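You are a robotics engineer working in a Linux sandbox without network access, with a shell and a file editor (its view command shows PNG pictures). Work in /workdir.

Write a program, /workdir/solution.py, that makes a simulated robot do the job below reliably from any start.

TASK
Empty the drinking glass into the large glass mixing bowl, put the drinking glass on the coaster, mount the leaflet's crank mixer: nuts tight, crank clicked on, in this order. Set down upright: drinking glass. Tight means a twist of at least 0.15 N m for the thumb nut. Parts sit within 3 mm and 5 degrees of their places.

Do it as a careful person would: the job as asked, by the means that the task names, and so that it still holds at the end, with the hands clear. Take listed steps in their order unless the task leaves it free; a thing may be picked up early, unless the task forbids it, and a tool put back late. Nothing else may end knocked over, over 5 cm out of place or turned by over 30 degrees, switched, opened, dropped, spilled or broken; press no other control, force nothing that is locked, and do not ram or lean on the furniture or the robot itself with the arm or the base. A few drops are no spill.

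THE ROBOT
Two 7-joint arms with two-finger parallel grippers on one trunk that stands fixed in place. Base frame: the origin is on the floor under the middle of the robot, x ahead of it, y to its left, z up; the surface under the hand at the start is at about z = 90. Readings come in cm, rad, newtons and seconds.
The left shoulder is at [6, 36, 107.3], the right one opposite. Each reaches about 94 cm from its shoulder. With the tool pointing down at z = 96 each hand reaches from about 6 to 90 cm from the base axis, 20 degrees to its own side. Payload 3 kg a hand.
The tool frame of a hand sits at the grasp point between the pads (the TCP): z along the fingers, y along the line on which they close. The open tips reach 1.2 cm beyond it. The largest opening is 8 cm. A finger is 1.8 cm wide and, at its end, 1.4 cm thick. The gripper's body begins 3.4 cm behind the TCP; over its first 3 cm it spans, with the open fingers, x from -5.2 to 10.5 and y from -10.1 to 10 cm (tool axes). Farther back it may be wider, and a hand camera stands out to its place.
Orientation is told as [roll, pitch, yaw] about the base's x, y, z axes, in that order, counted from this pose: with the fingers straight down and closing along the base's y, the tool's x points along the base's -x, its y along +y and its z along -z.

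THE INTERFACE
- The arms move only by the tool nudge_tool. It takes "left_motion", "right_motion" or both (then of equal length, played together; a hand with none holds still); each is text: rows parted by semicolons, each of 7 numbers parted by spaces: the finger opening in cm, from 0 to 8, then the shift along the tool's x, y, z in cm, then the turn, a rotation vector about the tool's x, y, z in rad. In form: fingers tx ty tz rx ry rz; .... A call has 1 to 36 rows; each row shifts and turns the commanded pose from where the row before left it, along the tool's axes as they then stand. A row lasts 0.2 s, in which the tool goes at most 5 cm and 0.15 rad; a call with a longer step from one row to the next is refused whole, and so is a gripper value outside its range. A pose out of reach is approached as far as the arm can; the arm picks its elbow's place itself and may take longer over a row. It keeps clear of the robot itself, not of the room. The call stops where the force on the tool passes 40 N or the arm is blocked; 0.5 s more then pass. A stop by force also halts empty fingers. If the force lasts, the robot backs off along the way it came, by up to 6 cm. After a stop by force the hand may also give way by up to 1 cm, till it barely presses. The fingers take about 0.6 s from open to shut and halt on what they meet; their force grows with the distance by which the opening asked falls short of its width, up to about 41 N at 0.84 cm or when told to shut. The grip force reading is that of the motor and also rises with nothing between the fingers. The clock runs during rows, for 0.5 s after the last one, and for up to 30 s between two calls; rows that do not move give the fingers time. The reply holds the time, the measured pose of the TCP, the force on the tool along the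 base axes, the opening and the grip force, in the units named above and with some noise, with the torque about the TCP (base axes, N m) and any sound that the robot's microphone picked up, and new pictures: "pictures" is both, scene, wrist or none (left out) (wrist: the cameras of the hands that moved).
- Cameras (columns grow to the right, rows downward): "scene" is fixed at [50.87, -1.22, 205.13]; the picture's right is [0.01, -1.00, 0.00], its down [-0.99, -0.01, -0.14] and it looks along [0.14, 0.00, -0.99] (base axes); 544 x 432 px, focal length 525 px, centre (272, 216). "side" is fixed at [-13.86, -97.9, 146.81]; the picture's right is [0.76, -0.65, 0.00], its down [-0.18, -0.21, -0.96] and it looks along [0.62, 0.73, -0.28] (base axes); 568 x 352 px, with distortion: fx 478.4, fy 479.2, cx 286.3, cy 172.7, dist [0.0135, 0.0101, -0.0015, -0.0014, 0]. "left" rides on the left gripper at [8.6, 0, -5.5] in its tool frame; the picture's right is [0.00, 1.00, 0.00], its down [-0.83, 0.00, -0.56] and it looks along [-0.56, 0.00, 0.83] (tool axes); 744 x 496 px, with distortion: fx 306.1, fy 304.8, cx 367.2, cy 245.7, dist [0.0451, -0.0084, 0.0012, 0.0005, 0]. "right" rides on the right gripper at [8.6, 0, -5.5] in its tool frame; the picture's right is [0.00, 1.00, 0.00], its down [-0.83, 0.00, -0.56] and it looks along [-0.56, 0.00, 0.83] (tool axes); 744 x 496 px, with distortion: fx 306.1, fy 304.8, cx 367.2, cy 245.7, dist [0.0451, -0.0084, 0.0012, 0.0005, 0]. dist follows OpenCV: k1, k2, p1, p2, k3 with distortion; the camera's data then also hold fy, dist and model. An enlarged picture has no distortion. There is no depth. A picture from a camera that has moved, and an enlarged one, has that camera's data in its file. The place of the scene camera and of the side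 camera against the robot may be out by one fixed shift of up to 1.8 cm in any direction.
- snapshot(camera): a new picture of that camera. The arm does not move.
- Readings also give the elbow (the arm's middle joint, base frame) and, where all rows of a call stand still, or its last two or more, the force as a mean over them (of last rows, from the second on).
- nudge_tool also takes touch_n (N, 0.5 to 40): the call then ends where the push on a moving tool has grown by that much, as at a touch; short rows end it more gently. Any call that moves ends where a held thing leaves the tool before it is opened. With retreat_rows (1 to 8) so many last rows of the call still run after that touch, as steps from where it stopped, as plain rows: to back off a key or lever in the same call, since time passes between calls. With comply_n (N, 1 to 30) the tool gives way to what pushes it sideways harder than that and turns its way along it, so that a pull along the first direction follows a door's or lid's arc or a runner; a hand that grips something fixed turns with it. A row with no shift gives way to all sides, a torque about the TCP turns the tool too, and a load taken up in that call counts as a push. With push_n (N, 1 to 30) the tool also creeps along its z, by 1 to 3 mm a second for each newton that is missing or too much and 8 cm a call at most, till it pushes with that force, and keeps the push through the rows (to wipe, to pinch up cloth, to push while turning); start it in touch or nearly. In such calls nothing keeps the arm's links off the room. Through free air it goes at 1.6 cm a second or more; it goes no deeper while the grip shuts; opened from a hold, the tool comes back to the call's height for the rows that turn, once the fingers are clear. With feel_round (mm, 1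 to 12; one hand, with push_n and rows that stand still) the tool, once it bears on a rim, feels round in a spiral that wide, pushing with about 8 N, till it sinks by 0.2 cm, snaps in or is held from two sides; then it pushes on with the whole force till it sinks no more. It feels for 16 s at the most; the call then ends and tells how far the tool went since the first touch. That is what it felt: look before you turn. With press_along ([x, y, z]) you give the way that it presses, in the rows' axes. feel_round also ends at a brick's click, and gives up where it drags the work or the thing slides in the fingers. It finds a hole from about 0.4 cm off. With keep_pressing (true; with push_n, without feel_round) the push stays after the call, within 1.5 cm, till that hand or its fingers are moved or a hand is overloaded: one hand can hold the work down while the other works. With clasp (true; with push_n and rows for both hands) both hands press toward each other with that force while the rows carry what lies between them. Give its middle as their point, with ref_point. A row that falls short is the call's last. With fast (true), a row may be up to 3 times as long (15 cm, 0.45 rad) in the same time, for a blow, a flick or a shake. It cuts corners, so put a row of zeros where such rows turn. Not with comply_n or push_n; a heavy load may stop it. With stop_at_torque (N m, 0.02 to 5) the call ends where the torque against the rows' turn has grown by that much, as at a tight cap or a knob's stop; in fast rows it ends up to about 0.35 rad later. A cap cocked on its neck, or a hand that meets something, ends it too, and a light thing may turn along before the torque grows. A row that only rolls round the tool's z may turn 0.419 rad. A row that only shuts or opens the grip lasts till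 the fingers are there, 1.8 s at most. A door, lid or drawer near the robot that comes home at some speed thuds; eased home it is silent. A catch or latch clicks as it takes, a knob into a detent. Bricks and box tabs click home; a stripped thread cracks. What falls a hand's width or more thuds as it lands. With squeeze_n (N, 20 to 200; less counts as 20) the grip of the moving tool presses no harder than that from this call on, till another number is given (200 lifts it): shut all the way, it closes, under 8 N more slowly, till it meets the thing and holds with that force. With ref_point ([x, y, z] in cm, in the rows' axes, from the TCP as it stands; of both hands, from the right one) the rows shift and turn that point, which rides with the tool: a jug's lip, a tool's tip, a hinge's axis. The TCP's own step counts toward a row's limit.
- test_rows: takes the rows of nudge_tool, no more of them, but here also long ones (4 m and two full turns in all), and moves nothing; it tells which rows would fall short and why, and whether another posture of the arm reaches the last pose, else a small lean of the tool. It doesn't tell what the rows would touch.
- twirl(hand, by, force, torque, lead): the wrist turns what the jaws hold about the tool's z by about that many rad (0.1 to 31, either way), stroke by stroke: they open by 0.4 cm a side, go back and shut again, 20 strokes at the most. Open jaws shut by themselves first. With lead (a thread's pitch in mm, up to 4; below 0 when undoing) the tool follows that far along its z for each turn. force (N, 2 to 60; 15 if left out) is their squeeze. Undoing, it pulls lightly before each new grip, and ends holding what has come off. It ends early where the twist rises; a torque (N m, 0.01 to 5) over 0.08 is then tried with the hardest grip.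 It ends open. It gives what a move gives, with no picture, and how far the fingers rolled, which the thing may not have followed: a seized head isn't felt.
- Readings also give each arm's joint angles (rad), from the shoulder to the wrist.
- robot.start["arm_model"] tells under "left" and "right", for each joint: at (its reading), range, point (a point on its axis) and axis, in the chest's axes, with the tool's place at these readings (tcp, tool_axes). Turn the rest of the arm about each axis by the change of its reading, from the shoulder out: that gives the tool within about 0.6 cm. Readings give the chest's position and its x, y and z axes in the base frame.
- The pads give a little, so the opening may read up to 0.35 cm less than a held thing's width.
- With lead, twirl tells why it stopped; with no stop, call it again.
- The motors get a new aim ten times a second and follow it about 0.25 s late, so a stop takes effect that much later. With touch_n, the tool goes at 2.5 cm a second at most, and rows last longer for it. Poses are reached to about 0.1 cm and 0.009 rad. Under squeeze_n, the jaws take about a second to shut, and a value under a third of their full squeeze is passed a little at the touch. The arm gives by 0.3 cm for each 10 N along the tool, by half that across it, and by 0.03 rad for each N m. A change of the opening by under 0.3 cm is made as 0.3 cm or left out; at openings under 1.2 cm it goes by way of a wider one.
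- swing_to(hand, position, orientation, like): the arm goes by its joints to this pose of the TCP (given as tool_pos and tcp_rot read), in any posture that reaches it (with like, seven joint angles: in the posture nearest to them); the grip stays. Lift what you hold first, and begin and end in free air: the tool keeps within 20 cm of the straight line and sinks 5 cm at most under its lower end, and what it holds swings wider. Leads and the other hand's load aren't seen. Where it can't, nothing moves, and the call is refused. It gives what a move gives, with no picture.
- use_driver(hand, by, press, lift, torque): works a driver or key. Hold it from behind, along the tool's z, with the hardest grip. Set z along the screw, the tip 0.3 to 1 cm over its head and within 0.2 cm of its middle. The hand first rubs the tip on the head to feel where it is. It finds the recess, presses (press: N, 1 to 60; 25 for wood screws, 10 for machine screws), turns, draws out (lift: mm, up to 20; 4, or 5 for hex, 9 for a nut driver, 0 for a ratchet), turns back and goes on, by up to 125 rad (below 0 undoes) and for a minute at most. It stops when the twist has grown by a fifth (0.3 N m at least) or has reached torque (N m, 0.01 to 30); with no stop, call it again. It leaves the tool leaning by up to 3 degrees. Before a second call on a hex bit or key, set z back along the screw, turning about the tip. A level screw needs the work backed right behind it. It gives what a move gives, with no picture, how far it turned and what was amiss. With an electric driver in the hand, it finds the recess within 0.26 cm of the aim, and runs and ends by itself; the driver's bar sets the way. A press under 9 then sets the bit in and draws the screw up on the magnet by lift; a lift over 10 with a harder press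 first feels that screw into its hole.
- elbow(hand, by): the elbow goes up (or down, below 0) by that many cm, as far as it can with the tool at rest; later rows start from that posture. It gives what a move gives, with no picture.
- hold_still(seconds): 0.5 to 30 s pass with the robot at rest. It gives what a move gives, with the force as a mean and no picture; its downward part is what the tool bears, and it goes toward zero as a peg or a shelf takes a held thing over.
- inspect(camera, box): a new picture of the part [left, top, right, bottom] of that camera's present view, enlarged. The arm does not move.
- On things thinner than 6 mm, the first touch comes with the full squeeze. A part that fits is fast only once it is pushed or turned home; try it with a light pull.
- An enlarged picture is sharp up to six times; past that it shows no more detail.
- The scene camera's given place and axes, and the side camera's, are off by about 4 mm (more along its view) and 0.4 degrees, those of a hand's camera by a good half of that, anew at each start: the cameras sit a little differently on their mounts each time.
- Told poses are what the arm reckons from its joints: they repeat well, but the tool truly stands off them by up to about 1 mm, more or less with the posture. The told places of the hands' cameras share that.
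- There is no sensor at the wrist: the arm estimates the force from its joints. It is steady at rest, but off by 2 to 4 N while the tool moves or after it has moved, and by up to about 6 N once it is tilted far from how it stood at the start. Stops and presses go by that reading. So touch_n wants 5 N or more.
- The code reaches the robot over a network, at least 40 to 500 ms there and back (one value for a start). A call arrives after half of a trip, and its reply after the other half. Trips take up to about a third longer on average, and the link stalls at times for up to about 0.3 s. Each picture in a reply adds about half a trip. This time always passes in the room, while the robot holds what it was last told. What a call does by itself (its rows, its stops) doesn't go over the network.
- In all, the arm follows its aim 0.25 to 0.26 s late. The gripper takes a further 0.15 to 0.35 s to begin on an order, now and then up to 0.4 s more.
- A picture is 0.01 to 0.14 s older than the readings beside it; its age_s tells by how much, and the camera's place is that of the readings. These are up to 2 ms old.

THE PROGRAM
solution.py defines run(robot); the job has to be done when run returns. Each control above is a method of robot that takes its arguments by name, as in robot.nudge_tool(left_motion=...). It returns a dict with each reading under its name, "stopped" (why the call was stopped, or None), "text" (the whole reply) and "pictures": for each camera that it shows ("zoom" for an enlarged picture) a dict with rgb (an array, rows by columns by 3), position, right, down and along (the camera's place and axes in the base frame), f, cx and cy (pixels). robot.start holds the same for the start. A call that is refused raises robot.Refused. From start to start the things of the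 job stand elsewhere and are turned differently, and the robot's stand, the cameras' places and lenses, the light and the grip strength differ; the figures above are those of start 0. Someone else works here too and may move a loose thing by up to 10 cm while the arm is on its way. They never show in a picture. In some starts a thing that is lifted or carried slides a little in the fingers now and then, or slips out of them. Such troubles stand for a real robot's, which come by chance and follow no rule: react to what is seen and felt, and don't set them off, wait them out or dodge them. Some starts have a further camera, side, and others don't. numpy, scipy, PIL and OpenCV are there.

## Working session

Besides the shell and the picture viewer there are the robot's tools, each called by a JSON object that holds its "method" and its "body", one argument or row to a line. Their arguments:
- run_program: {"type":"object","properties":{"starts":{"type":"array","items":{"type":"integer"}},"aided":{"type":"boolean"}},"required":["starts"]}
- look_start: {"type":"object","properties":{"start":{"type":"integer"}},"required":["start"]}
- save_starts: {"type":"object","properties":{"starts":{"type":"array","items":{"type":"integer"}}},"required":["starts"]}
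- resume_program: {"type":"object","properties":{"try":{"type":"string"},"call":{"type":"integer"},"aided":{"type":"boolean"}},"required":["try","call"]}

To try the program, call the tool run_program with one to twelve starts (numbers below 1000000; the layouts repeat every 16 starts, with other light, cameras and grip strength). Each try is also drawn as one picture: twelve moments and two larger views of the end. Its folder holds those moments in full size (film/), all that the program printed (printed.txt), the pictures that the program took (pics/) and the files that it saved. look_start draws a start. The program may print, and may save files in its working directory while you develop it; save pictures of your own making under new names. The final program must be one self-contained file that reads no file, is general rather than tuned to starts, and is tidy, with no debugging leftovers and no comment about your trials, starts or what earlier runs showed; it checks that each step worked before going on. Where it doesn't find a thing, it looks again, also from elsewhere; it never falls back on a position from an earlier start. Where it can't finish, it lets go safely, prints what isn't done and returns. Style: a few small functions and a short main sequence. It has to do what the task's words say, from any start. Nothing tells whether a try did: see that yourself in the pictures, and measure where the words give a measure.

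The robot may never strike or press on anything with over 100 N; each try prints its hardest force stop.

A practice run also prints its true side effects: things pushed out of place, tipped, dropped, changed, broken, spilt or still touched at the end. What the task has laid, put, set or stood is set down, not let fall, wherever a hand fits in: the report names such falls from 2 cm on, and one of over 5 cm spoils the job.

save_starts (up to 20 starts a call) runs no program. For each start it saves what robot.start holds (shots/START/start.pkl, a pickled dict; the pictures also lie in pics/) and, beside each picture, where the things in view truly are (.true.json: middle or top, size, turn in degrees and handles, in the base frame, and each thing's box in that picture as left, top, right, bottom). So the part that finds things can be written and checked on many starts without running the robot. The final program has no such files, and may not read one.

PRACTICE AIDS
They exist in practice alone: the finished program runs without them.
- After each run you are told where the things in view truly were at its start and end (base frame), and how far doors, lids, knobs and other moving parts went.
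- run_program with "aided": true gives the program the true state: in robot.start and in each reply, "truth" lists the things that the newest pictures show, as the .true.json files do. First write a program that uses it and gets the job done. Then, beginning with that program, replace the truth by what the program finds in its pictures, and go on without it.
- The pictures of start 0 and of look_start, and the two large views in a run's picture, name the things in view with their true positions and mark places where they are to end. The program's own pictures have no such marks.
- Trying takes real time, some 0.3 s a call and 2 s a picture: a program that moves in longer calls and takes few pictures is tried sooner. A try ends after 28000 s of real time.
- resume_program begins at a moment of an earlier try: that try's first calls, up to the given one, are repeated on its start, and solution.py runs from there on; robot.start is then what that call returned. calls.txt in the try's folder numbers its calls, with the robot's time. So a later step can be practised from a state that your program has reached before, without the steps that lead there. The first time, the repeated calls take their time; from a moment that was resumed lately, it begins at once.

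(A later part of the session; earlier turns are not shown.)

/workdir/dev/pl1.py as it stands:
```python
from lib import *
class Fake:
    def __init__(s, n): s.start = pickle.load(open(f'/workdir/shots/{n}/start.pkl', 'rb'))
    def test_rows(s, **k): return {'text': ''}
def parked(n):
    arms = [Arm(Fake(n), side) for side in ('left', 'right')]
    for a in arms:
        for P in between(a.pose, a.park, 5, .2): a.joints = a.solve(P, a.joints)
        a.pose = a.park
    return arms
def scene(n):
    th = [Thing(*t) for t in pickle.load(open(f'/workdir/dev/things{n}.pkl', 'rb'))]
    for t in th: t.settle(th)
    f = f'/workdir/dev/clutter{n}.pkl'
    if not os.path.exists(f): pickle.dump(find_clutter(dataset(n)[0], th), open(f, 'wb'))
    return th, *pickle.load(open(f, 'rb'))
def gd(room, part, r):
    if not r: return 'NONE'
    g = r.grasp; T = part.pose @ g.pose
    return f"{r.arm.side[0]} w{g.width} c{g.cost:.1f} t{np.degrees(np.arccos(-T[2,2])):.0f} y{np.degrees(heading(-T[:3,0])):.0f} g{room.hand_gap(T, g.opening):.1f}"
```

```bash
cd /workdir; cat src/g_job.py
```

```text
# ---------------------------------------------------------------- looking, taking and putting

# Where a hand looks the table over from: x, y on its own side, z and pitch.
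LOOKOUTS = [(52, 34, 128, 0.3), (68, 30, 124, 0.15), (68, 8, 122, 0), (50, 8, 128, 0.3)]
# For each part: what it goes on, its poses there and how far above them it is clear of that.
MOUNTS = {
    'glass': ('coaster', [all_ways(shift(z=0.6), 24)], 2),
    'bridge': ('bowl', [all_ways(turn(Z, pi / 2) @ shift(z=11.35), 2)], 3),
    'beater': ('bridge', [[shift(x) @ spin for spin in all_ways(shift(), 24)] for x in (HOLE, -HOLE)], 10.6),
    'gearbox': ('bridge', [all_ways(shift(z=0.68), 2)], 3.2),
    'nut': ('bridge', [[shift(x) @ spin for spin in all_ways(shift(z=1.68), 24)] for x in (STUD, -STUD)], 2.2),
    'crank': ('gearbox', [all_ways(shift(z=4.1), 2)], 1.7),
}
# A held part may be as it was, have sagged or have turned: the support that each needs more, and the doubt.
SLIDES = [(0, [0.03] * 3 + [0.003] * 3), (0.02, [0.04, 0.04, 0.6] + [0.003] * 3), (0.06, [0.4] * 3 + [0.12] * 3)]
# Larger slips: out of the fingers and about their line, or down and about any axis of the tool.
PIVOTS = [turn(Y, angle / 10) @ shift(side / 2, 0, out)
          for angle, side, out in product(range(-10, 11), range(-2, 3), np.arange(0, 3, 0.4))]
TWISTS = [(shift(z=-sag), turn(axis, angle)) for sag, axis, angle in product((0, 1), (X, Y, Z), (-0.6, -0.3, 0.3, 0.6))]
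# Where a part is tried, along the tool's x and y, till it goes home.
AIMS = [(0, 0), (0.13, 0), (-0.13, 0), (0, 0.13), (0, -0.13), *product((0.18, -0.18), repeat=2)]


class Cell:
    """The arms and what is known of the table.

    failed: tool poses of grasps that did not work. glimpses: near views in which a thing was missed.
    slid: how far the bowl has been slid aside. planned: the stops for the part that was last taken."""

    def __init__(self, robot):
        self.robot, self.arms = robot, [Arm(robot, side) for side in ('left', 'right')]
        self.things, self.failed, self.glimpses = [], [], []
        self.surveys, self.slid, self.bowl_doubted = 0, np.zeros(3), False
        self.clutter = self.places = self.planned = None
        self.table = Thing('coaster', shift(z=TABLE))

    def all(self, kind, loose=False):
        found = [thing for thing in self.things if thing.kind == kind and not (loose and thing.base)]
        if not found:
            raise Trouble(f'the {kind} is not to be seen')
        return found

    def holder(self):
        return next((arm for arm in self.arms if arm.held), None)

    def others(self, *but):
        return [thing for thing in self.things if thing not in (*but, *[arm.held for arm in self.arms])]

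    def screens(self, *but):
        return [(thing.shape, thing.pose) for thing in self.others(*but) if thing.kind != 'glass']

    def room(self, *but):
        return Room(self.others(*but), self.clutter)

    def stack(self, thing):
        """A thing and all that is seated on it."""
        return [thing, *[part for rider in self.things if rider.base is thing for part in self.stack(rider)]]

    def relocate(self, thing, pose):
        """Moves a thing with all that is on it. The seated gearbox takes the bridge along."""
        change = pose @ inv(thing.pose)
        for part in self.stack(thing.kind == 'gearbox' and thing.base or thing):
            part.pose = change @ part.pose

    def route(self, arm, goal):
        """A way to a pose high over the table, or None."""
        route = self.things and self.room().route(arm, arm.joints, arm.pose, goal, round(arm.width, 1), arm.load, -2)
        way = route[0] if route else [shift(z=max(0, 122 - arm.pose[2, 3])) @ arm.pose, goal]
        return way if arm.reaches(way) else None

    def make_way(self, arm=None):
        """Parks the arms but this one and one that steadies something."""
        for other in self.arms:
            if other is not arm and not other.exit and norm(place(other.pose) - place(other.park)) > 2:
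                if way := self.route(other, other.park):
                    other.go(*way)
                if not other.held and (not way or abs(other.joints - HOME).max() > 0.8):
                    other.swing_home()

    def survey(self):
        """Looks the table over, each time from other places, and finds anew what is not where it was."""
        views, self.glimpses, self.planned = self.glimpses, [], None
        back, yaw = [(0, 0), (8, 0.4), (3, -0.4)][self.surveys % 3]
        for arm in self.arms:
            self.make_way(arm)
            shots = []
            if not arm.held and arm.opening < 8:
                arm.set_fingers(8)
            for x, y, z, pitch in LOOKOUTS:
                if way := self.route(arm, tool_pose((x - back, y * arm.sign, z), yaw * arm.sign, 0 if arm.held else pitch)):
                    arm.go(*way)
                shots.append((arm.snapshot(), arm.pose))
            if not self.surveys:
                arm.calibrate(shots)
            views += [arm.view(*shot) for shot in shots]
        self.surveys += 1
        lost = [thing for thing in self.others() if not thing.base and not self.finds_again(thing, views)]
        known = [thing for thing in self.things if thing not in lost]
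        self.things = find_things(views, known)
        for old in lost:
            new = next((thing for thing in self.things[len(known):] if thing.kind == old.kind), None)
            if new and len(self.stack(old)) > 1:
                self.relocate(old, shift(*new.at - old.at) @ old.pose)
                self.things[self.things.index(new)], old.score = old, new.score
            elif not new and old.kind not in MOUNTS:
                self.things.append(old)
        self.clutter, self.places = find_clutter(views, self.others())

    def finds_again(self, thing, views):
        screens = screens_of(self.others(thing))
        pose, score = thing.refit(best_views(views, thing.middle, 4, []) or views, doubt_of(thing.kind, thing.pose), screens)
        return min(score, thing.score) > NEEDED[thing.kind] and thing.distance(pose) < 0.8

    def look(self, arm):
        """A view from the arm's camera. The hold on its load is measured in it."""
        picture = arm.snapshot()
        if arm.held:
            self.measure_hold(arm, arm.view(picture, arm.pose, False))
        return arm.view(picture, arm.pose)

    def measure_hold(self, arm, view):
        def refit(cost, doubt, guess=None):
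            pose = part.refit([view], doubt, screens, shift(*place(arm.pose)), guess)[0]
            return pose, support(match_edges(part.shape, pose, view, 0.06, screens), 0.08, shown) - cost
        part, screens, start = arm.held, self.screens(), inv(arm.grasp.pose)
        shown = match_edges(part.shape, part.pose, view, 0.06, screens)[:, 8].sum()
        finds, firm = [refit(*slide) for slide in SLIDES], False
        if part.kind == 'glass':
            # It tapers, so the opening tells how far it has sunk in the fingers.
            sunk = 5 * (arm.width - arm.held_width)
            finds.append(refit(*SLIDES[1], arm.pose @ start @ shift(z=-sunk)))
            firm = sunk < 0.4
        if max(score for _, score in finds) < 0.6 and not firm:
            guesses = likeliest(part.shape, [arm.pose @ pivot @ start for pivot in PIVOTS], [view], shown)
            finds += [refit(0.12, [0.4] * 3 + [0.03] * 3, guess) for guess in guesses[:8]]
        if max(score for _, score in finds) < 0.35 and part.kind != 'glass':
            finds += [refit(0.17, SLIDES[2][1], sag @ arm.pose @ twist @ arm.grip) for sag, twist in TWISTS]
        pose, score = max(finds, key=lambda find: find[1])
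        if score < 0.25 and not firm or arm.width < 0.2:
            raise Trouble(f'the {part.kind} has slipped in the hand')
        part.pose, arm.grip = pose, inv(arm.pose) @ pose

    def measure(self, thing, views):
        """Sets a thing's pose from near views. Tells how far that is from the one known before."""
        screens = self.screens(thing)
        if thing.kind == 'bowl' and views[-1].camera[2, 2] > -0.97:
            return self.mind_bowl(thing, views)
        if max(view.sees(apply(thing.pose, thing.shape.cloud), screens).mean() for view in views) < 0.05:
            return 0
        pose, score = thing.search(views, screens)
        if score < 0.27:
            thing.score, self.glimpses = 0, views[-1:]
            raise Trouble(f'the {thing.kind} is not where it was')
        moved = thing.distance(pose)
        # The coaster is measured better from afar than past the glass.
        if thing.kind == 'coaster' and moved < 0.5:
            return 0
        if stands_level(thing.kind, thing.pose) and stands_level(thing.kind, pose):
            pose = shift(*place(pose)[:2], thing.at[2]) @ turn(Z, heading(pose[:3, 0]))
        self.relocate(thing, pose)
        return moved

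    def mind_bowl(self, bowl, views):
        """Seen aslant, the rim is too faint to be measured. It can raise a doubt, but only once in a row."""
        pose, score = bowl.refit(views, doubt_of('bowl', bowl.pose), self.screens(bowl))
        doubted, self.bowl_doubted = self.bowl_doubted, score < 0.12 or bowl.distance(pose) > 1.2
        if self.bowl_doubted and not doubted:
            raise Trouble('the bowl may not be where it was')
        return 0

    def overview(self):
        """Measures the bowl from straight above, where its rim shows truly, and returns that view."""
        bowl = self.all('bowl')[0]
        free = sorted([arm for arm in self.arms if not arm.held], key=lambda arm: -arm.sign * bowl.at[1])
        for arm, yaw in product(free, (0, 0.6, 1.2, 1.6)):
            tool = tool_pose((0, 0, 0), yaw * arm.sign, 0.6)
            tool = shift(*bowl.at + 36 * Z - apply(tool, (8.6, 0, -5.5))) @ tool
            if arm.stretch(tool) < 78:
                self.make_way(arm)
                if way := self.route(arm, tool):
                    arm.set_fingers(8)
                    arm.go(*way)
                    view = self.look(arm)
                    self.measure(bowl, [view])
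                    return view
        raise Trouble('the bowl is out of reach')

    def seats(self, kind):
        """The seats for a kind of part that are still free."""
        base, sites, depth = MOUNTS[kind]
        base = self.all(base)[0]
        taken = [thing.at for thing in self.things if thing.kind == kind and thing.base]
        return [Seat(base, poses, depth) for poses in sites if all(norm(place(base.pose @ poses[0]) - at) > 2 for at in taken)]

    def note_seat(self, part):
        """Notes a loose part as seated if it lies in one of its places."""
        for seat in self.seats(part.kind):
            pose = min(seat.base.pose @ np.array(seat.poses), key=part.distance)
            if part.distance(pose) < (0.4 if part.kind == 'glass' else 0.9):
                part.base, part.pose = seat.base, pose

    def stops(self, part):
        """The seats for a part, then places on the table to take it anew, each with the test that it leads on."""
        room, stops = self.room(part), [(self.seats(part.kind), None)]
        rests = {'beater': [turn(Y, 1.48)], 'crank': [shift(), part.pose], 'nut': [turn(Y, 0.2), turn(Y, 1.75)]}
        spots = {tuple(min(self.places, key=lambda spot: norm(spot - (44, y)))) for y in (0, 18, -18)}
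        for rest in rests.get(part.kind, [shift()]):
            def leads_on(arm, grip, pose, seats=stops[-1][0], use=MOUNT if len(stops) == 1 else CARRY, known={}):
                if (key := (use, pose.tobytes())) not in known:
                    staged = Thing(part.kind, pose)
                    known[key] = plan_move(room, open_grasps(self.arms, staged, use, []), staged, seats, None, [1.0])
                return known[key]
            poses = all_ways(resting(part.kind, rest), 12)
            stops.append(([Seat(self.table, [shift(*spot) @ pose for pose in poses], 2) for spot in spots], leads_on))
        return stops

    def plan(self, parts, suits=None):
        """A part, and a plan that takes it to its seat, or else to a stop on the way, or else pushes it free; or None."""
        self.make_way()
        for level, part in product(range(3), parts):
            room, stops = self.room(part), self.stops(part)
            if level < len(stops):
                choices = open_grasps(self.arms, part, CARRY if level else MOUNT, self.failed)
                plan = plan_move(room, choices, part, stops[level][0], stops[level][1] or suits)
            else:
                plan = part.kind == 'beater' and plan_shove(room, open_grasps(self.arms, part, SHOVE, self.failed), part)
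            if plan:
                self.planned = stops
                return part, plan
        self.failed.clear()

    def reach_for(self, part, choices):
        """Brings an open hand round the bowl or a part on it, by the first arm and grasp that will do. Returns the arm."""
        room = self.room(*self.stack(part.base)) if part.base else self.room()
        for arm, grasp in choices:
            self.make_way(arm)
            if (entry := plan_entry(room, arm, part, grasp, 0.3)) and arm.reaches(entry[0] + entry[1]):
                self.approach(room, part, Plan(arm, grasp, *entry[:2]))
                return arm
        raise Trouble(f'no hand can get at the {part.kind}')

    def approach(self, room, part, plan):
        """Brings the open hand round a part, minding the part on the way."""
        arm, grasp = plan.arm, plan.grasp
        self.failed.append(plan.entry[-1])
        arm.set_fingers(grasp.opening)
        arm.go(*plan.way)
        views = [self.look(arm)]
        self.measure(part, views)
        tool = part.pose @ grasp.pose
        if norm(rotvec(tool, plan.entry[-1])) > 0.35 or room.hand_gap(shift(z=0.3) @ tool, grasp.opening) < 0.1:
            raise Trouble(f'the {part.kind} cannot be taken as planned')
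        steps = [place(pose - plan.entry[-1]) for pose in plan.entry[:-1]]
        entry = [shift(*step) @ tool for step in (*steps, 0.8 * unit(steps[-1]))]
        arm.go(entry[0])
        arm.grasp, arm.exit = grasp, entry[-2::-1]
        if not all(map(arm.creep, entry[1:])):
            raise Trouble(f'the hand met something on its way to the {part.kind}')
        self.measure(part, [*views, self.look(arm)])
        if norm(rotvec(part.pose @ grasp.pose, tool)) > 0.25 or not arm.creep(part.pose @ grasp.pose):
            raise Trouble(f'the hand does not get round the {part.kind}')
        self.failed.pop()

    def close(self, arm, part):
        """Shuts the hand on a part and measures the part as the fingers have lined it up."""
        arm.set_fingers(0)
        off_middle = apply(inv(arm.pose) @ part.pose, place(arm.grasp.pose))[1]
        self.relocate(part, shift(*-off_middle * arm.pose[:3, 1]) @ part.pose)
        self.failed.append(arm.pose)
        if arm.width < 0.2 or abs(arm.width - arm.grasp.width) > 0.8 or self.measure(part, [self.look(arm)]) > 1.6:
            part.score = 0
            raise Trouble(f'the fingers have no good hold on the {part.kind}')
        self.failed.pop()

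    def take(self, part, plan):
        arm = plan.arm
        self.approach(self.room(part), part, plan)
        if plan.push is not None:
            arm.drag(plan.push, 6)
            raise Trouble(f'the {part.kind} had to be pushed free')
        self.close(arm, part)
        arm.held, arm.grip, arm.held_width = part, inv(arm.pose) @ part.pose, arm.width
        for least in (1.0, 0.6, 0.3, 0):
            if lift := plan_lift(self.room(), arm, arm.joints, arm.pose, part, arm.grip, round(arm.width, 1), least):
                break
        else:
            self.failed.append(arm.pose)
            raise Trouble(f'there is no way to lift the {part.kind}')
        arm.exit = []
        arm.go(*lift[0], step=2.5)
        self.look(arm)
        return arm

    def align(self, arm, seat, pose, height, asides=()):
        """Brings the load to a height over its seat, by what the camera shows of both."""
        def hover():
            return shift(z=height) @ seat.base.pose @ pose @ inv(arm.grip)
        views, room = [], self.room()
        for aside in asides:
            tool = shift(*unit(hover()[:3, 1] * [1, 1, 0]) * aside) @ hover()
            if room.trace(arm, arm.joints, [arm.pose, tool], round(arm.width, 1), arm.load) is not None:
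                arm.go(tool)
                views.append(self.look(arm))
        for _ in range(4):
            if norm(rotvec(hover(), arm.pose)) > 0.35:
                break
            arm.go(hover())
            views.append(self.look(arm))
            if seat.base is not self.table:
                self.measure(seat.base, views)
            if arm.held.distance(hover() @ arm.grip) < 0.4:
                return
        raise Trouble(f'the {arm.held.kind} does not come into line')

    def sink(self, arm, tool, top, bottom, step):
        """Goes down between two heights over a tool pose, first by short steps that steer it onto the plumb line."""
        return all(arm.feel(shift(z=z) @ tool, step=step) < 0.3 for z in (top - 0.2, top - 0.5, top - 0.8, bottom))

    def lower(self, arm, seat, pose, offset):
        """Lowers the load onto its seat, offset along the tool's x and y. Tells whether it went all the way."""
        part, staged, height = arm.held, seat.base is self.table, seat.depth
        self.align(arm, seat, pose, height, (3.5, -3.5) * (not staged and part.kind in ('gearbox', 'nut', 'crank')))
        if height > 5:
            if not self.sink(arm, seat.base.pose @ pose @ inv(arm.grip), height, 2.4, 0.4):
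                return False
            self.align(arm, seat, pose, height := 2.4)
        goal = seat.base.pose @ pose
        self.sink(arm, goal @ inv(arm.grip) @ shift(*offset), height, -0.3, 0.12)
        self.look(arm)
        return abs(apply(part.pose, part.shape.corners) - apply(goal, part.shape.corners))[:, 2].max() < (1 if staged else 0.45)

    def release(self, arm, part):
        """Opens the hand and draws it off. A glass that has slipped is wedged by its rim, so the hand first slides down it."""
        wedged, arm.held, arm.exit = arm.held and arm.glass_slipped, None, []
        arm.set_fingers(release_opening(arm.grasp))
        if wedged:
            arm.move(part.pose @ arm.grasp.pose, step=0.3, angle=0.05, touch_n=30)
        steps = entries(arm.pose, part.pose, arm.grasp)[0][::-1]
        arm.go(*[shift(*step * (1.3 if wedged else 1)) @ arm.pose for step in steps], step=2)

    def put(self, arm):
        """Puts the load on its seat, or else at a stop on the way."""
        self.make_way(arm)
        part, room, stops = arm.held, self.room(), (self.planned or self.stops(arm.held))[arm.grasp.use < MOUNT:]
        for stop in stops + [(seats, None) for seats, suits in stops if suits]:
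            if delivery := plan_delivery(room, arm, arm.joints, [arm.pose], part.shape, arm.grip, arm.grasp, *stop, 0.3):
                break
        else:
            self.set_down(arm)
            raise Trouble(f'there is no way to carry the {part.kind} on')
        seat, pose, way = delivery
        arm.go(*way)
        for offset in AIMS:
            if self.lower(arm, seat, pose, offset):
                break
            arm.go(shift(z=seat.depth + (seat.base.pose @ pose)[2, 3] - part.at[2]) @ arm.pose, step=1)
        else:
            (self.set_down if seat.base is self.table else self.put_aside)(arm)
            raise Trouble(f'the {part.kind} does not go home')
        if part.kind == 'crank' and seat.base is not self.table:
            self.click(arm)
            part.base, pose = seat.base, shift(z=-0.7) @ pose
        self.release(arm, part)
        part.pose = seat.base.pose @ pose
        if not part.base:
            self.measure(part, [self.look(arm)])
        if seat.base is self.table:
            part.settle(self.things)

    def put_aside(self, arm):
        arm.grasp = arm.grasp._replace(use=CARRY)
        self.put(arm)

    def click(self, arm):
        clicked = (any('snap' in arm.send(np.zeros((8, 6)), push_n=push)['text'] for push in (20, 30))
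                   or 'snap' in arm.send([(0, 0, 0.04, 0, 0, 0)] * 8)['text'])
        arm.send(np.zeros((8, 6)), push_n=5)
        if not clicked:
            raise Trouble('the crank does not click on')

    def set_down(self, arm):
        """Lowers the load onto a bare place till it touches, the glass upright, and lets go."""
        part, spot = arm.held, min(self.places, key=lambda spot: norm(spot - (44, 18 * arm.sign)))
        tilt = unit(np.cross(part.pose[:3, 2], Z)) * np.arccos(min(1, part.pose[2, 2])) * (part.kind == 'glass')
        arm.move(shift(z=max(0, 120 - arm.pose[2, 3])) @ about(place(arm.pose), turn(tilt)) @ arm.pose)
        arm.go(shift(*spot - part.middle[:2]) @ arm.pose)
        arm.feel(shift(z=TABLE + 1 - arm.pose[2, 3]) @ arm.pose, step=0.4)
        self.release(arm, part)

    def let_go(self):
        """Frees the hands from what they are round, and from a load that has slipped out of place."""
        reply = self.robot.hold_still(seconds=1)
        for arm in self.arms:
            arm.read(reply)
            if arm.held and arm.width < 0.2:
                self.things.remove(arm.held)
                arm.held = None
            if way := arm.exit:
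                arm.held, arm.exit = None, []
                arm.set_fingers(arm.grasp.opening)
                arm.move(*way, step=1)
        if arm := self.holder():
            try:
                self.look(arm)
            except Trouble:
                return self.set_down(arm)
            if arm.glass_slipped:
                self.put_aside(arm)
```

```bash
cd /workdir; cat src/h_main.py; cat dev/syn.py
```

```text
# ---------------------------------------------------------------- the job

def slide_bowl(cell, moves):
    """Drags the bowl by its rim, by the first of the moves for which there is room."""
    cell.overview()
    bowl = cell.all('bowl')[0]
    room = cell.room(*cell.stack(bowl))
    for move in moves:
        swept = apply(bowl.pose, bowl.shape.cloud) + np.linspace(move / 5, move, 5)[:, None]
        if room.tree.query(swept)[0].min() > 1.2 and swept[..., 0].min() > 29:
            choices = [(arm, grasp) for arm, grasp in open_grasps(cell.arms, bowl, MOUNT, cell.failed)
                       if room.hand_gap(shift(*move) @ bowl.pose @ grasp.pose, grasp.opening) > 0.5]
            ahead = unit(move) @ bowl.pose[:3, :3]
            arm = cell.reach_for(bowl, sorted(choices, key=lambda choice: -round(ahead @ place(choice[1].pose))))
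            arm.set_fingers(0)
            moved = arm.drag(move, 22)
            cell.slid += moved
            cell.relocate(bowl, shift(*moved) @ bowl.pose)
            return cell.let_go()
    raise Trouble('there is no room to slide the bowl')


def fetch(cell, parts, suits=None):
    """Takes one of the parts and returns the arm. The bowl is slid away from a beater that lies too close under it."""
    if found := cell.plan(parts, suits):
        return cell.take(*found)
    apart = (cell.all('bowl')[0].at - parts[0].middle) * [1, 1, 0]
    if parts[0].kind == 'beater' and norm(apart) < 22:
        moves = [apply(spin, length * X) for length in (9, 5) for spin in all_ways(shift(), 24)]
        slide_bowl(cell, sorted([move for move in moves if move @ unit(apart) > 3], key=lambda move: -move @ apart))
    raise Trouble(f'no hand can get at the {parts[0].kind}')


def slide_back(cell):
    if norm(cell.slid) > 2.5:
        slide_bowl(cell, [-share * cell.slid for share in (1, 0.85, 0.7)])
    if norm(cell.slid) > 4:
        raise Trouble('the bowl is not back in its place')


def tip(cell, arm, poses):
    """Takes the glass through the poses and back, by the hold that it has then. Tells whether it has run empty."""
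    glass = arm.held
    try:
        arm.go(*poses @ inv(arm.grip), step=1, angle=0.036)
        arm.read(cell.robot.hold_still(seconds=3))
        cell.look(arm)
        return glass.pose[2, 2] < -0.1
    finally:
        arm.go(*[pose @ inv(arm.grip) for pose in poses[::-1] if pose[2, 2] > min(glass.pose[2, 2], 0.99)])


def pour(cell):
    """Empties the glass into the bowl. A glass that cannot be poured as it is held is set down and taken anew."""
    bowl, glasses = cell.all('bowl')[0], cell.all('glass')
    for _ in range(4):
        arm = cell.holder() or fetch(cell, glasses, lambda arm, grip, _: plan_pour(cell.room(*glasses), arm, grip, bowl))
        cell.make_way(arm)
        if not arm.glass_slipped and (plan := plan_pour(cell.room(), arm, arm.grip, bowl)):
            arm.go(*plan[0], step=2.5)
            cell.measure(bowl, [cell.look(arm)])
            if not arm.glass_slipped and tip(cell, arm, plan[1] @ arm.grip):
                return
        cell.put_aside(arm)
    raise Trouble('the glass does not get empty')


def mount(cell, kind, count=1):
    """Goes on till so many parts of a kind are seated."""
    if kind == 'bridge':
        cell.overview()
    for _ in range(9):
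        for part in cell.others():
            if part.kind == kind != 'crank' and not part.base:
                cell.note_seat(part)
        if sum(bool(part.base) for part in cell.all(kind)) >= count:
            return
        cell.put(cell.holder() or fetch(cell, cell.all(kind, loose=True)))
    raise Trouble(f'the {kind} does not stay in its place')


def from_above(arms, part):
    return [(arm, grasp) for arm, grasp in open_grasps(arms, part, MOUNT, []) if grasp.pose[2, 2] < -0.999]


def stroke(arm, sink, step, torque):
    """Grips the nut with the wrist wound back and turns it on. Tells whether the twist rose to torque."""
    arm.roll(arm.spare_roll()[0])
    arm.set_fingers(0)
    if abs(arm.width - arm.grasp.width) > 0.5:
        raise Trouble('the fingers have no good hold on the nut')
    stopped = arm.roll(min(12 * step, arm.spare_roll()[1]), step, sink, stop_at_torque=torque)['stopped']
    arm.set_fingers(arm.grasp.opening)
    return 'torque' in (stopped or '')


def run_down(arm, nut, gearbox):
    """Turns the nut till it is tight, follows it down and leaves the wrist as it was. Tells whether it got tight."""
    wound = arm.spare_roll()[0]
    try:
        for _ in range(14):
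            sink = np.clip(apply(inv(gearbox.pose), nut.at)[2] - 0.4, 0, 0.076)
            nut.pose = shift(z=-sink) @ nut.pose
            if stroke(arm, sink, 0.4, 0.27) and stroke(arm, 0, 0.1, 0.3) and stroke(arm, 0, 0.1, 0.27):
                return True
    finally:
        arm.set_fingers(arm.grasp.opening)
        arm.roll(arm.spare_roll()[0] - wound)


def screw(cell):
    """One hand steadies the far end of the bridge while the other turns a nut till it is felt and seen to be tight."""
    gearbox, nut = cell.all('gearbox')[0], next(nut for nut in cell.all('nut') if nut.base and not nut.tight)
    end = np.sign(apply(inv(gearbox.pose), nut.at)[0])
    helper, arm = sorted(cell.arms, key=lambda arm: arm.sign * (nut.at - gearbox.at)[1])
    cell.reach_for(gearbox, product([helper], grasps(CARRY, (-7.5 * end, 0, -0.3), 4.8, [90 - 90 * end], (-25, -20, -32))))
    cell.close(helper, gearbox)
    for highest in (0.52, 0.55, 0.6, 0.7):
        cell.reach_for(nut, from_above([arm], nut))
        firm = run_down(arm, nut, gearbox)
        views = [cell.look(arm)]
        cell.release(arm, nut)
        views.append(cell.look(arm))
        seen = [part.refit(views, [0.3, 0.3, 0.4, 0.003, 0.003, 0.05], cell.screens(part))[0] for part in (gearbox, nut)]
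        height = place(seen[1] - seen[0])[2]
        cell.measure(gearbox, views)
        nut.pose, nut.tight = gearbox.pose @ shift(STUD * end, 0, np.clip(height, 0.4, 1)), firm and height < highest
        if nut.tight:
            return cell.release(helper, gearbox)
    raise Trouble('the nut does not get tight')


def centre(cell, kind):
    """Moves the mixer back to the middle of the bowl by one of its parts, should it have shifted."""
    bowl, gearbox, handle = [cell.all(name)[0] for name in ('bowl', 'gearbox', kind)]
    for tolerance in (0.12, 0.14, 0.17, 0.2, 0.23):
        cell.measure(gearbox, [cell.overview()])
        askew = (heading(gearbox.pose[:3, 0]) % pi - pi / 2) * (handle is gearbox)
        change = shift(*bowl.at[:2]) @ turn(Z, -askew) @ shift(*-gearbox.at[:2])
        if norm((bowl.at - gearbox.at)[:2]) < tolerance and abs(askew) < 0.04:
            return
        arm = cell.reach_for(handle, from_above(cell.arms, handle))
        cell.close(arm, handle)
        arm.feel(change @ arm.pose, step=0.1)
        cell.relocate(gearbox, change @ gearbox.pose)
        cell.release(arm, handle)
    raise Trouble('the mixer does not stay in the middle of the bowl')


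STEPS = [('empty the glass into the bowl', pour), ('put the glass on the coaster', mount, 'glass'),
         ('set the bridge on the bowl', mount, 'bridge'), ('hang the first beater', mount, 'beater'),
         ('hang the second beater', mount, 'beater', 2), ('leave the bowl in its place', slide_back),
         ('put the gearbox on', mount, 'gearbox'), ('put the first nut on', mount, 'nut'), ('tighten it', screw),
         ('put the second nut on', mount, 'nut', 2), ('tighten it', screw),
         ('set the mixer straight', centre, 'gearbox'), ('click the crank on', mount, 'crank'),
         ('leave the mixer in the middle of the bowl', centre, 'crank')]


def attempt(cell, step, *details):
    """Does a step and tells whether it worked. After a mishap it looks everything over and tries anew."""
    for tries in range(10):
        try:
            if tries:
                cell.let_go()
            if tries or not cell.things:
                cell.survey()
            step(cell, *details)
            return True
        except Exception as trouble:
            print(trouble)
    return False


def withdraw(cell):
    cell.let_go()
    if arm := cell.holder():
        cell.set_down(arm)
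    cell.make_way()


def run(robot):
    cell = Cell(robot)
    for done, (_, *step) in enumerate(STEPS):
        if not attempt(cell, *step):
            print('Not done:', '; '.join(name for name, *_ in STEPS[done:]))
            break
    attempt(cell, withdraw)
"""Whole job on made-up layouts with a kinematic robot and perfect sight."""
import lib
from pl1 import *
import copy, traceback
G = lib.__dict__
def layout(seed):
    rng = np.random.default_rng(seed); n = seed % 16
    th, clutter, places = scene(n); mb = next(t for t in th if t.kind == 'mixer board'); O = mb.at[:2] - (60, 23)
    def clear(t, pose, gap):
        pts = apply(pose, t.shape.cloud)
        if pts[:, 0].min() < 30: return False
        if cKDTree(clutter[:, :2]).query(pts[:, :2])[0].min() < gap + .5: return False
        for o in th:
            if o is t or o.kind in ('mixer board', 'crank board') and t.kind in ('beater', 'crank', 'gearbox', 'bridge') and o.kind != 'mixer board': continue
            c = apply(o.pose, o.shape.cloud)
            if o.kind == 'mixer board' and t.kind in ('beater', 'gearbox', 'bridge'): c = c[c[:, 2] > 91.2]
            k = 3 if t.kind == 'beater' and 'bowl' in o.kind or o.kind == 'mixer board' and t.kind == 'beater' else 2
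            if cKDTree(c[:, :k]).query(pts[:, :k])[0].min() < gap: return False
            if o.kind in ('bowl', 'side bowl', 'coaster', 'glass') and norm(pts[:, :2] - o.at[:2], axis=1).min() < (7 if 'bowl' in o.kind else 5): return False
        return True
    def scatter(t, xs, ys, rest, gap=1.0, spin=pi):
        for _ in range(300):
            pose = shift(rng.uniform(*xs) + O[0], rng.uniform(*ys) + O[1], TABLE) @ resting(t.kind, turn(Z, rng.uniform(-spin, spin)) @ rest)
            if clear(t, pose, gap):
                t.pose = pose
                on = (abs(apply(inv(mb.pose), apply(pose, t.shape.corners))[:, :2]) < (17, 11.5)).all(1).any()
                if on and t.kind in ('beater', 'gearbox', 'bridge') or t.kind == 'crank': t.pose = shift(z=.8) @ pose
                return
    K = lambda k: [t for t in th if t.kind == k]
    if rng.random() < .3: scatter(K('bowl')[0], (42, 64), (-8, 4), shift(), 1.5)
    scatter(K('glass')[0], (57, 73), (-28, -13), shift(), 1.5)
    if rng.random() < .25: scatter(K('bridge')[0], (42, 70), (8, 35), shift(), 1, 1)
    if rng.random() < .5: scatter(K('gearbox')[0], (42, 70), (-10, 25), shift(), 1)
    for b in K('beater'):
        if rng.random() < .8: scatter(b, (43, 79), (-10, 32), turn(Y, 1.48), 0.7); b.settle([])
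    cb = K('crank board')[0].at[:2] - O
    if rng.random() < .8: scatter(K('crank')[0], (cb[0] - 1, cb[0] + 6), (cb[1] - 6, cb[1] + 6), turn(X, rng.choice([1.43, -1.43])), 0.6)
    clouds = [apply(t.pose, t.shape.cloud) for t in th]
    places = np.array(list(product(range(35, 56, 4), range(-32, 33, 4))))
    space = cKDTree(np.vstack([clutter, *clouds])[:, :2]).query(places)[0]
    return n, th, clutter, places[space > min(9, space.max() - 1)]
def send(arm, rows, **o):
    pose, goal = arm.pose, arm.pose
    for r in rows:
        goal = goal @ shift(*r[:3]) @ turn(r[3:]); q = arm.solve(goal, arm.joints)
        if q is not None: arm.joints, pose = q, goal
    arm.pose = pose; arm.width = arm.opening or arm.grasp.width; arm.reply = {'stopped': None, 'text': 'snap'}
    if arm.held: arm.held.pose = arm.pose @ arm.grip
    return arm.reply
def reaches(arm, way):
    q = arm.joints
    for a, b in zip([arm.pose, *way], way):
        for p in between(a, b, 5, .3):
            if (q := arm.solve(p, q)) is None: return False
    return True
def swing_home(arm): arm.pose, arm.joints = arm.park, arm.home
def new_cell(seed):
    n, *rest = layout(seed); c = Cell(Fake(n)); c.arms = parked(n); c.things, c.clutter, c.places = rest
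    for a in c.arms: a.home = a.joints
    c.robot.hold_still = lambda **k: None
    for a in c.arms: a.read = lambda r: None
    return c
Arm.send, Arm.reaches, Arm.swing_home = send, reaches, swing_home
Cell.look = lambda c, arm: None
Cell.measure = lambda *a: 0
def survey(c): c.planned = None; c.make_way()
Cell.survey = survey
Thing.refit = lambda t, *a, **k: (t.pose, 1)
def run_down(arm, nut, gearbox): nut.pose = shift(z=gearbox.at[2] + .4 - nut.at[2]) @ nut.pose; return True
G['run_down'] = run_down
_take = Cell.take
def take(c, part, plan):
    OUT.append(part.kind[:2] + ('' if plan.grasp.use == MOUNT else '*' if plan.push is None else '>'))
    try: return _take(c, part, plan)
    finally:
        if plan.push is not None: part.pose = shift(*plan.push * [1, 1, 0]) @ part.pose
Cell.take = take
def job(seed):
    global OUT
    OUT = []; c = new_cell(seed); t0 = time.time()
    for name, step, *d in STEPS:
        errs = []
        for tries in range(6):
            try:
                if tries: c.let_go(); c.survey()
                if step is centre:
                    c.overview(); h = c.all(d[0])[0]; a = c.reach_for(h, from_above(c.arms, h)); c.close(a, h); c.release(a, h)
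                else: step(c, *d)
                break
            except Exception as e:
                errs.append(str(e) if isinstance(e, Trouble) else traceback.format_exc()[-300:]); OUT.append('[' + errs[-1] + ']')
                if errs.count(errs[-1]) >= 3: tries = 5; break
        else: tries = 5
        if tries == 5: OUT.append('FAIL ' + name); break
    print(seed, ' '.join(OUT), '%.0fs' % (time.time() - t0), flush=True)
    return c
if __name__ == '__main__':
    for seed in eval(sys.argv[1]): job(seed)
```

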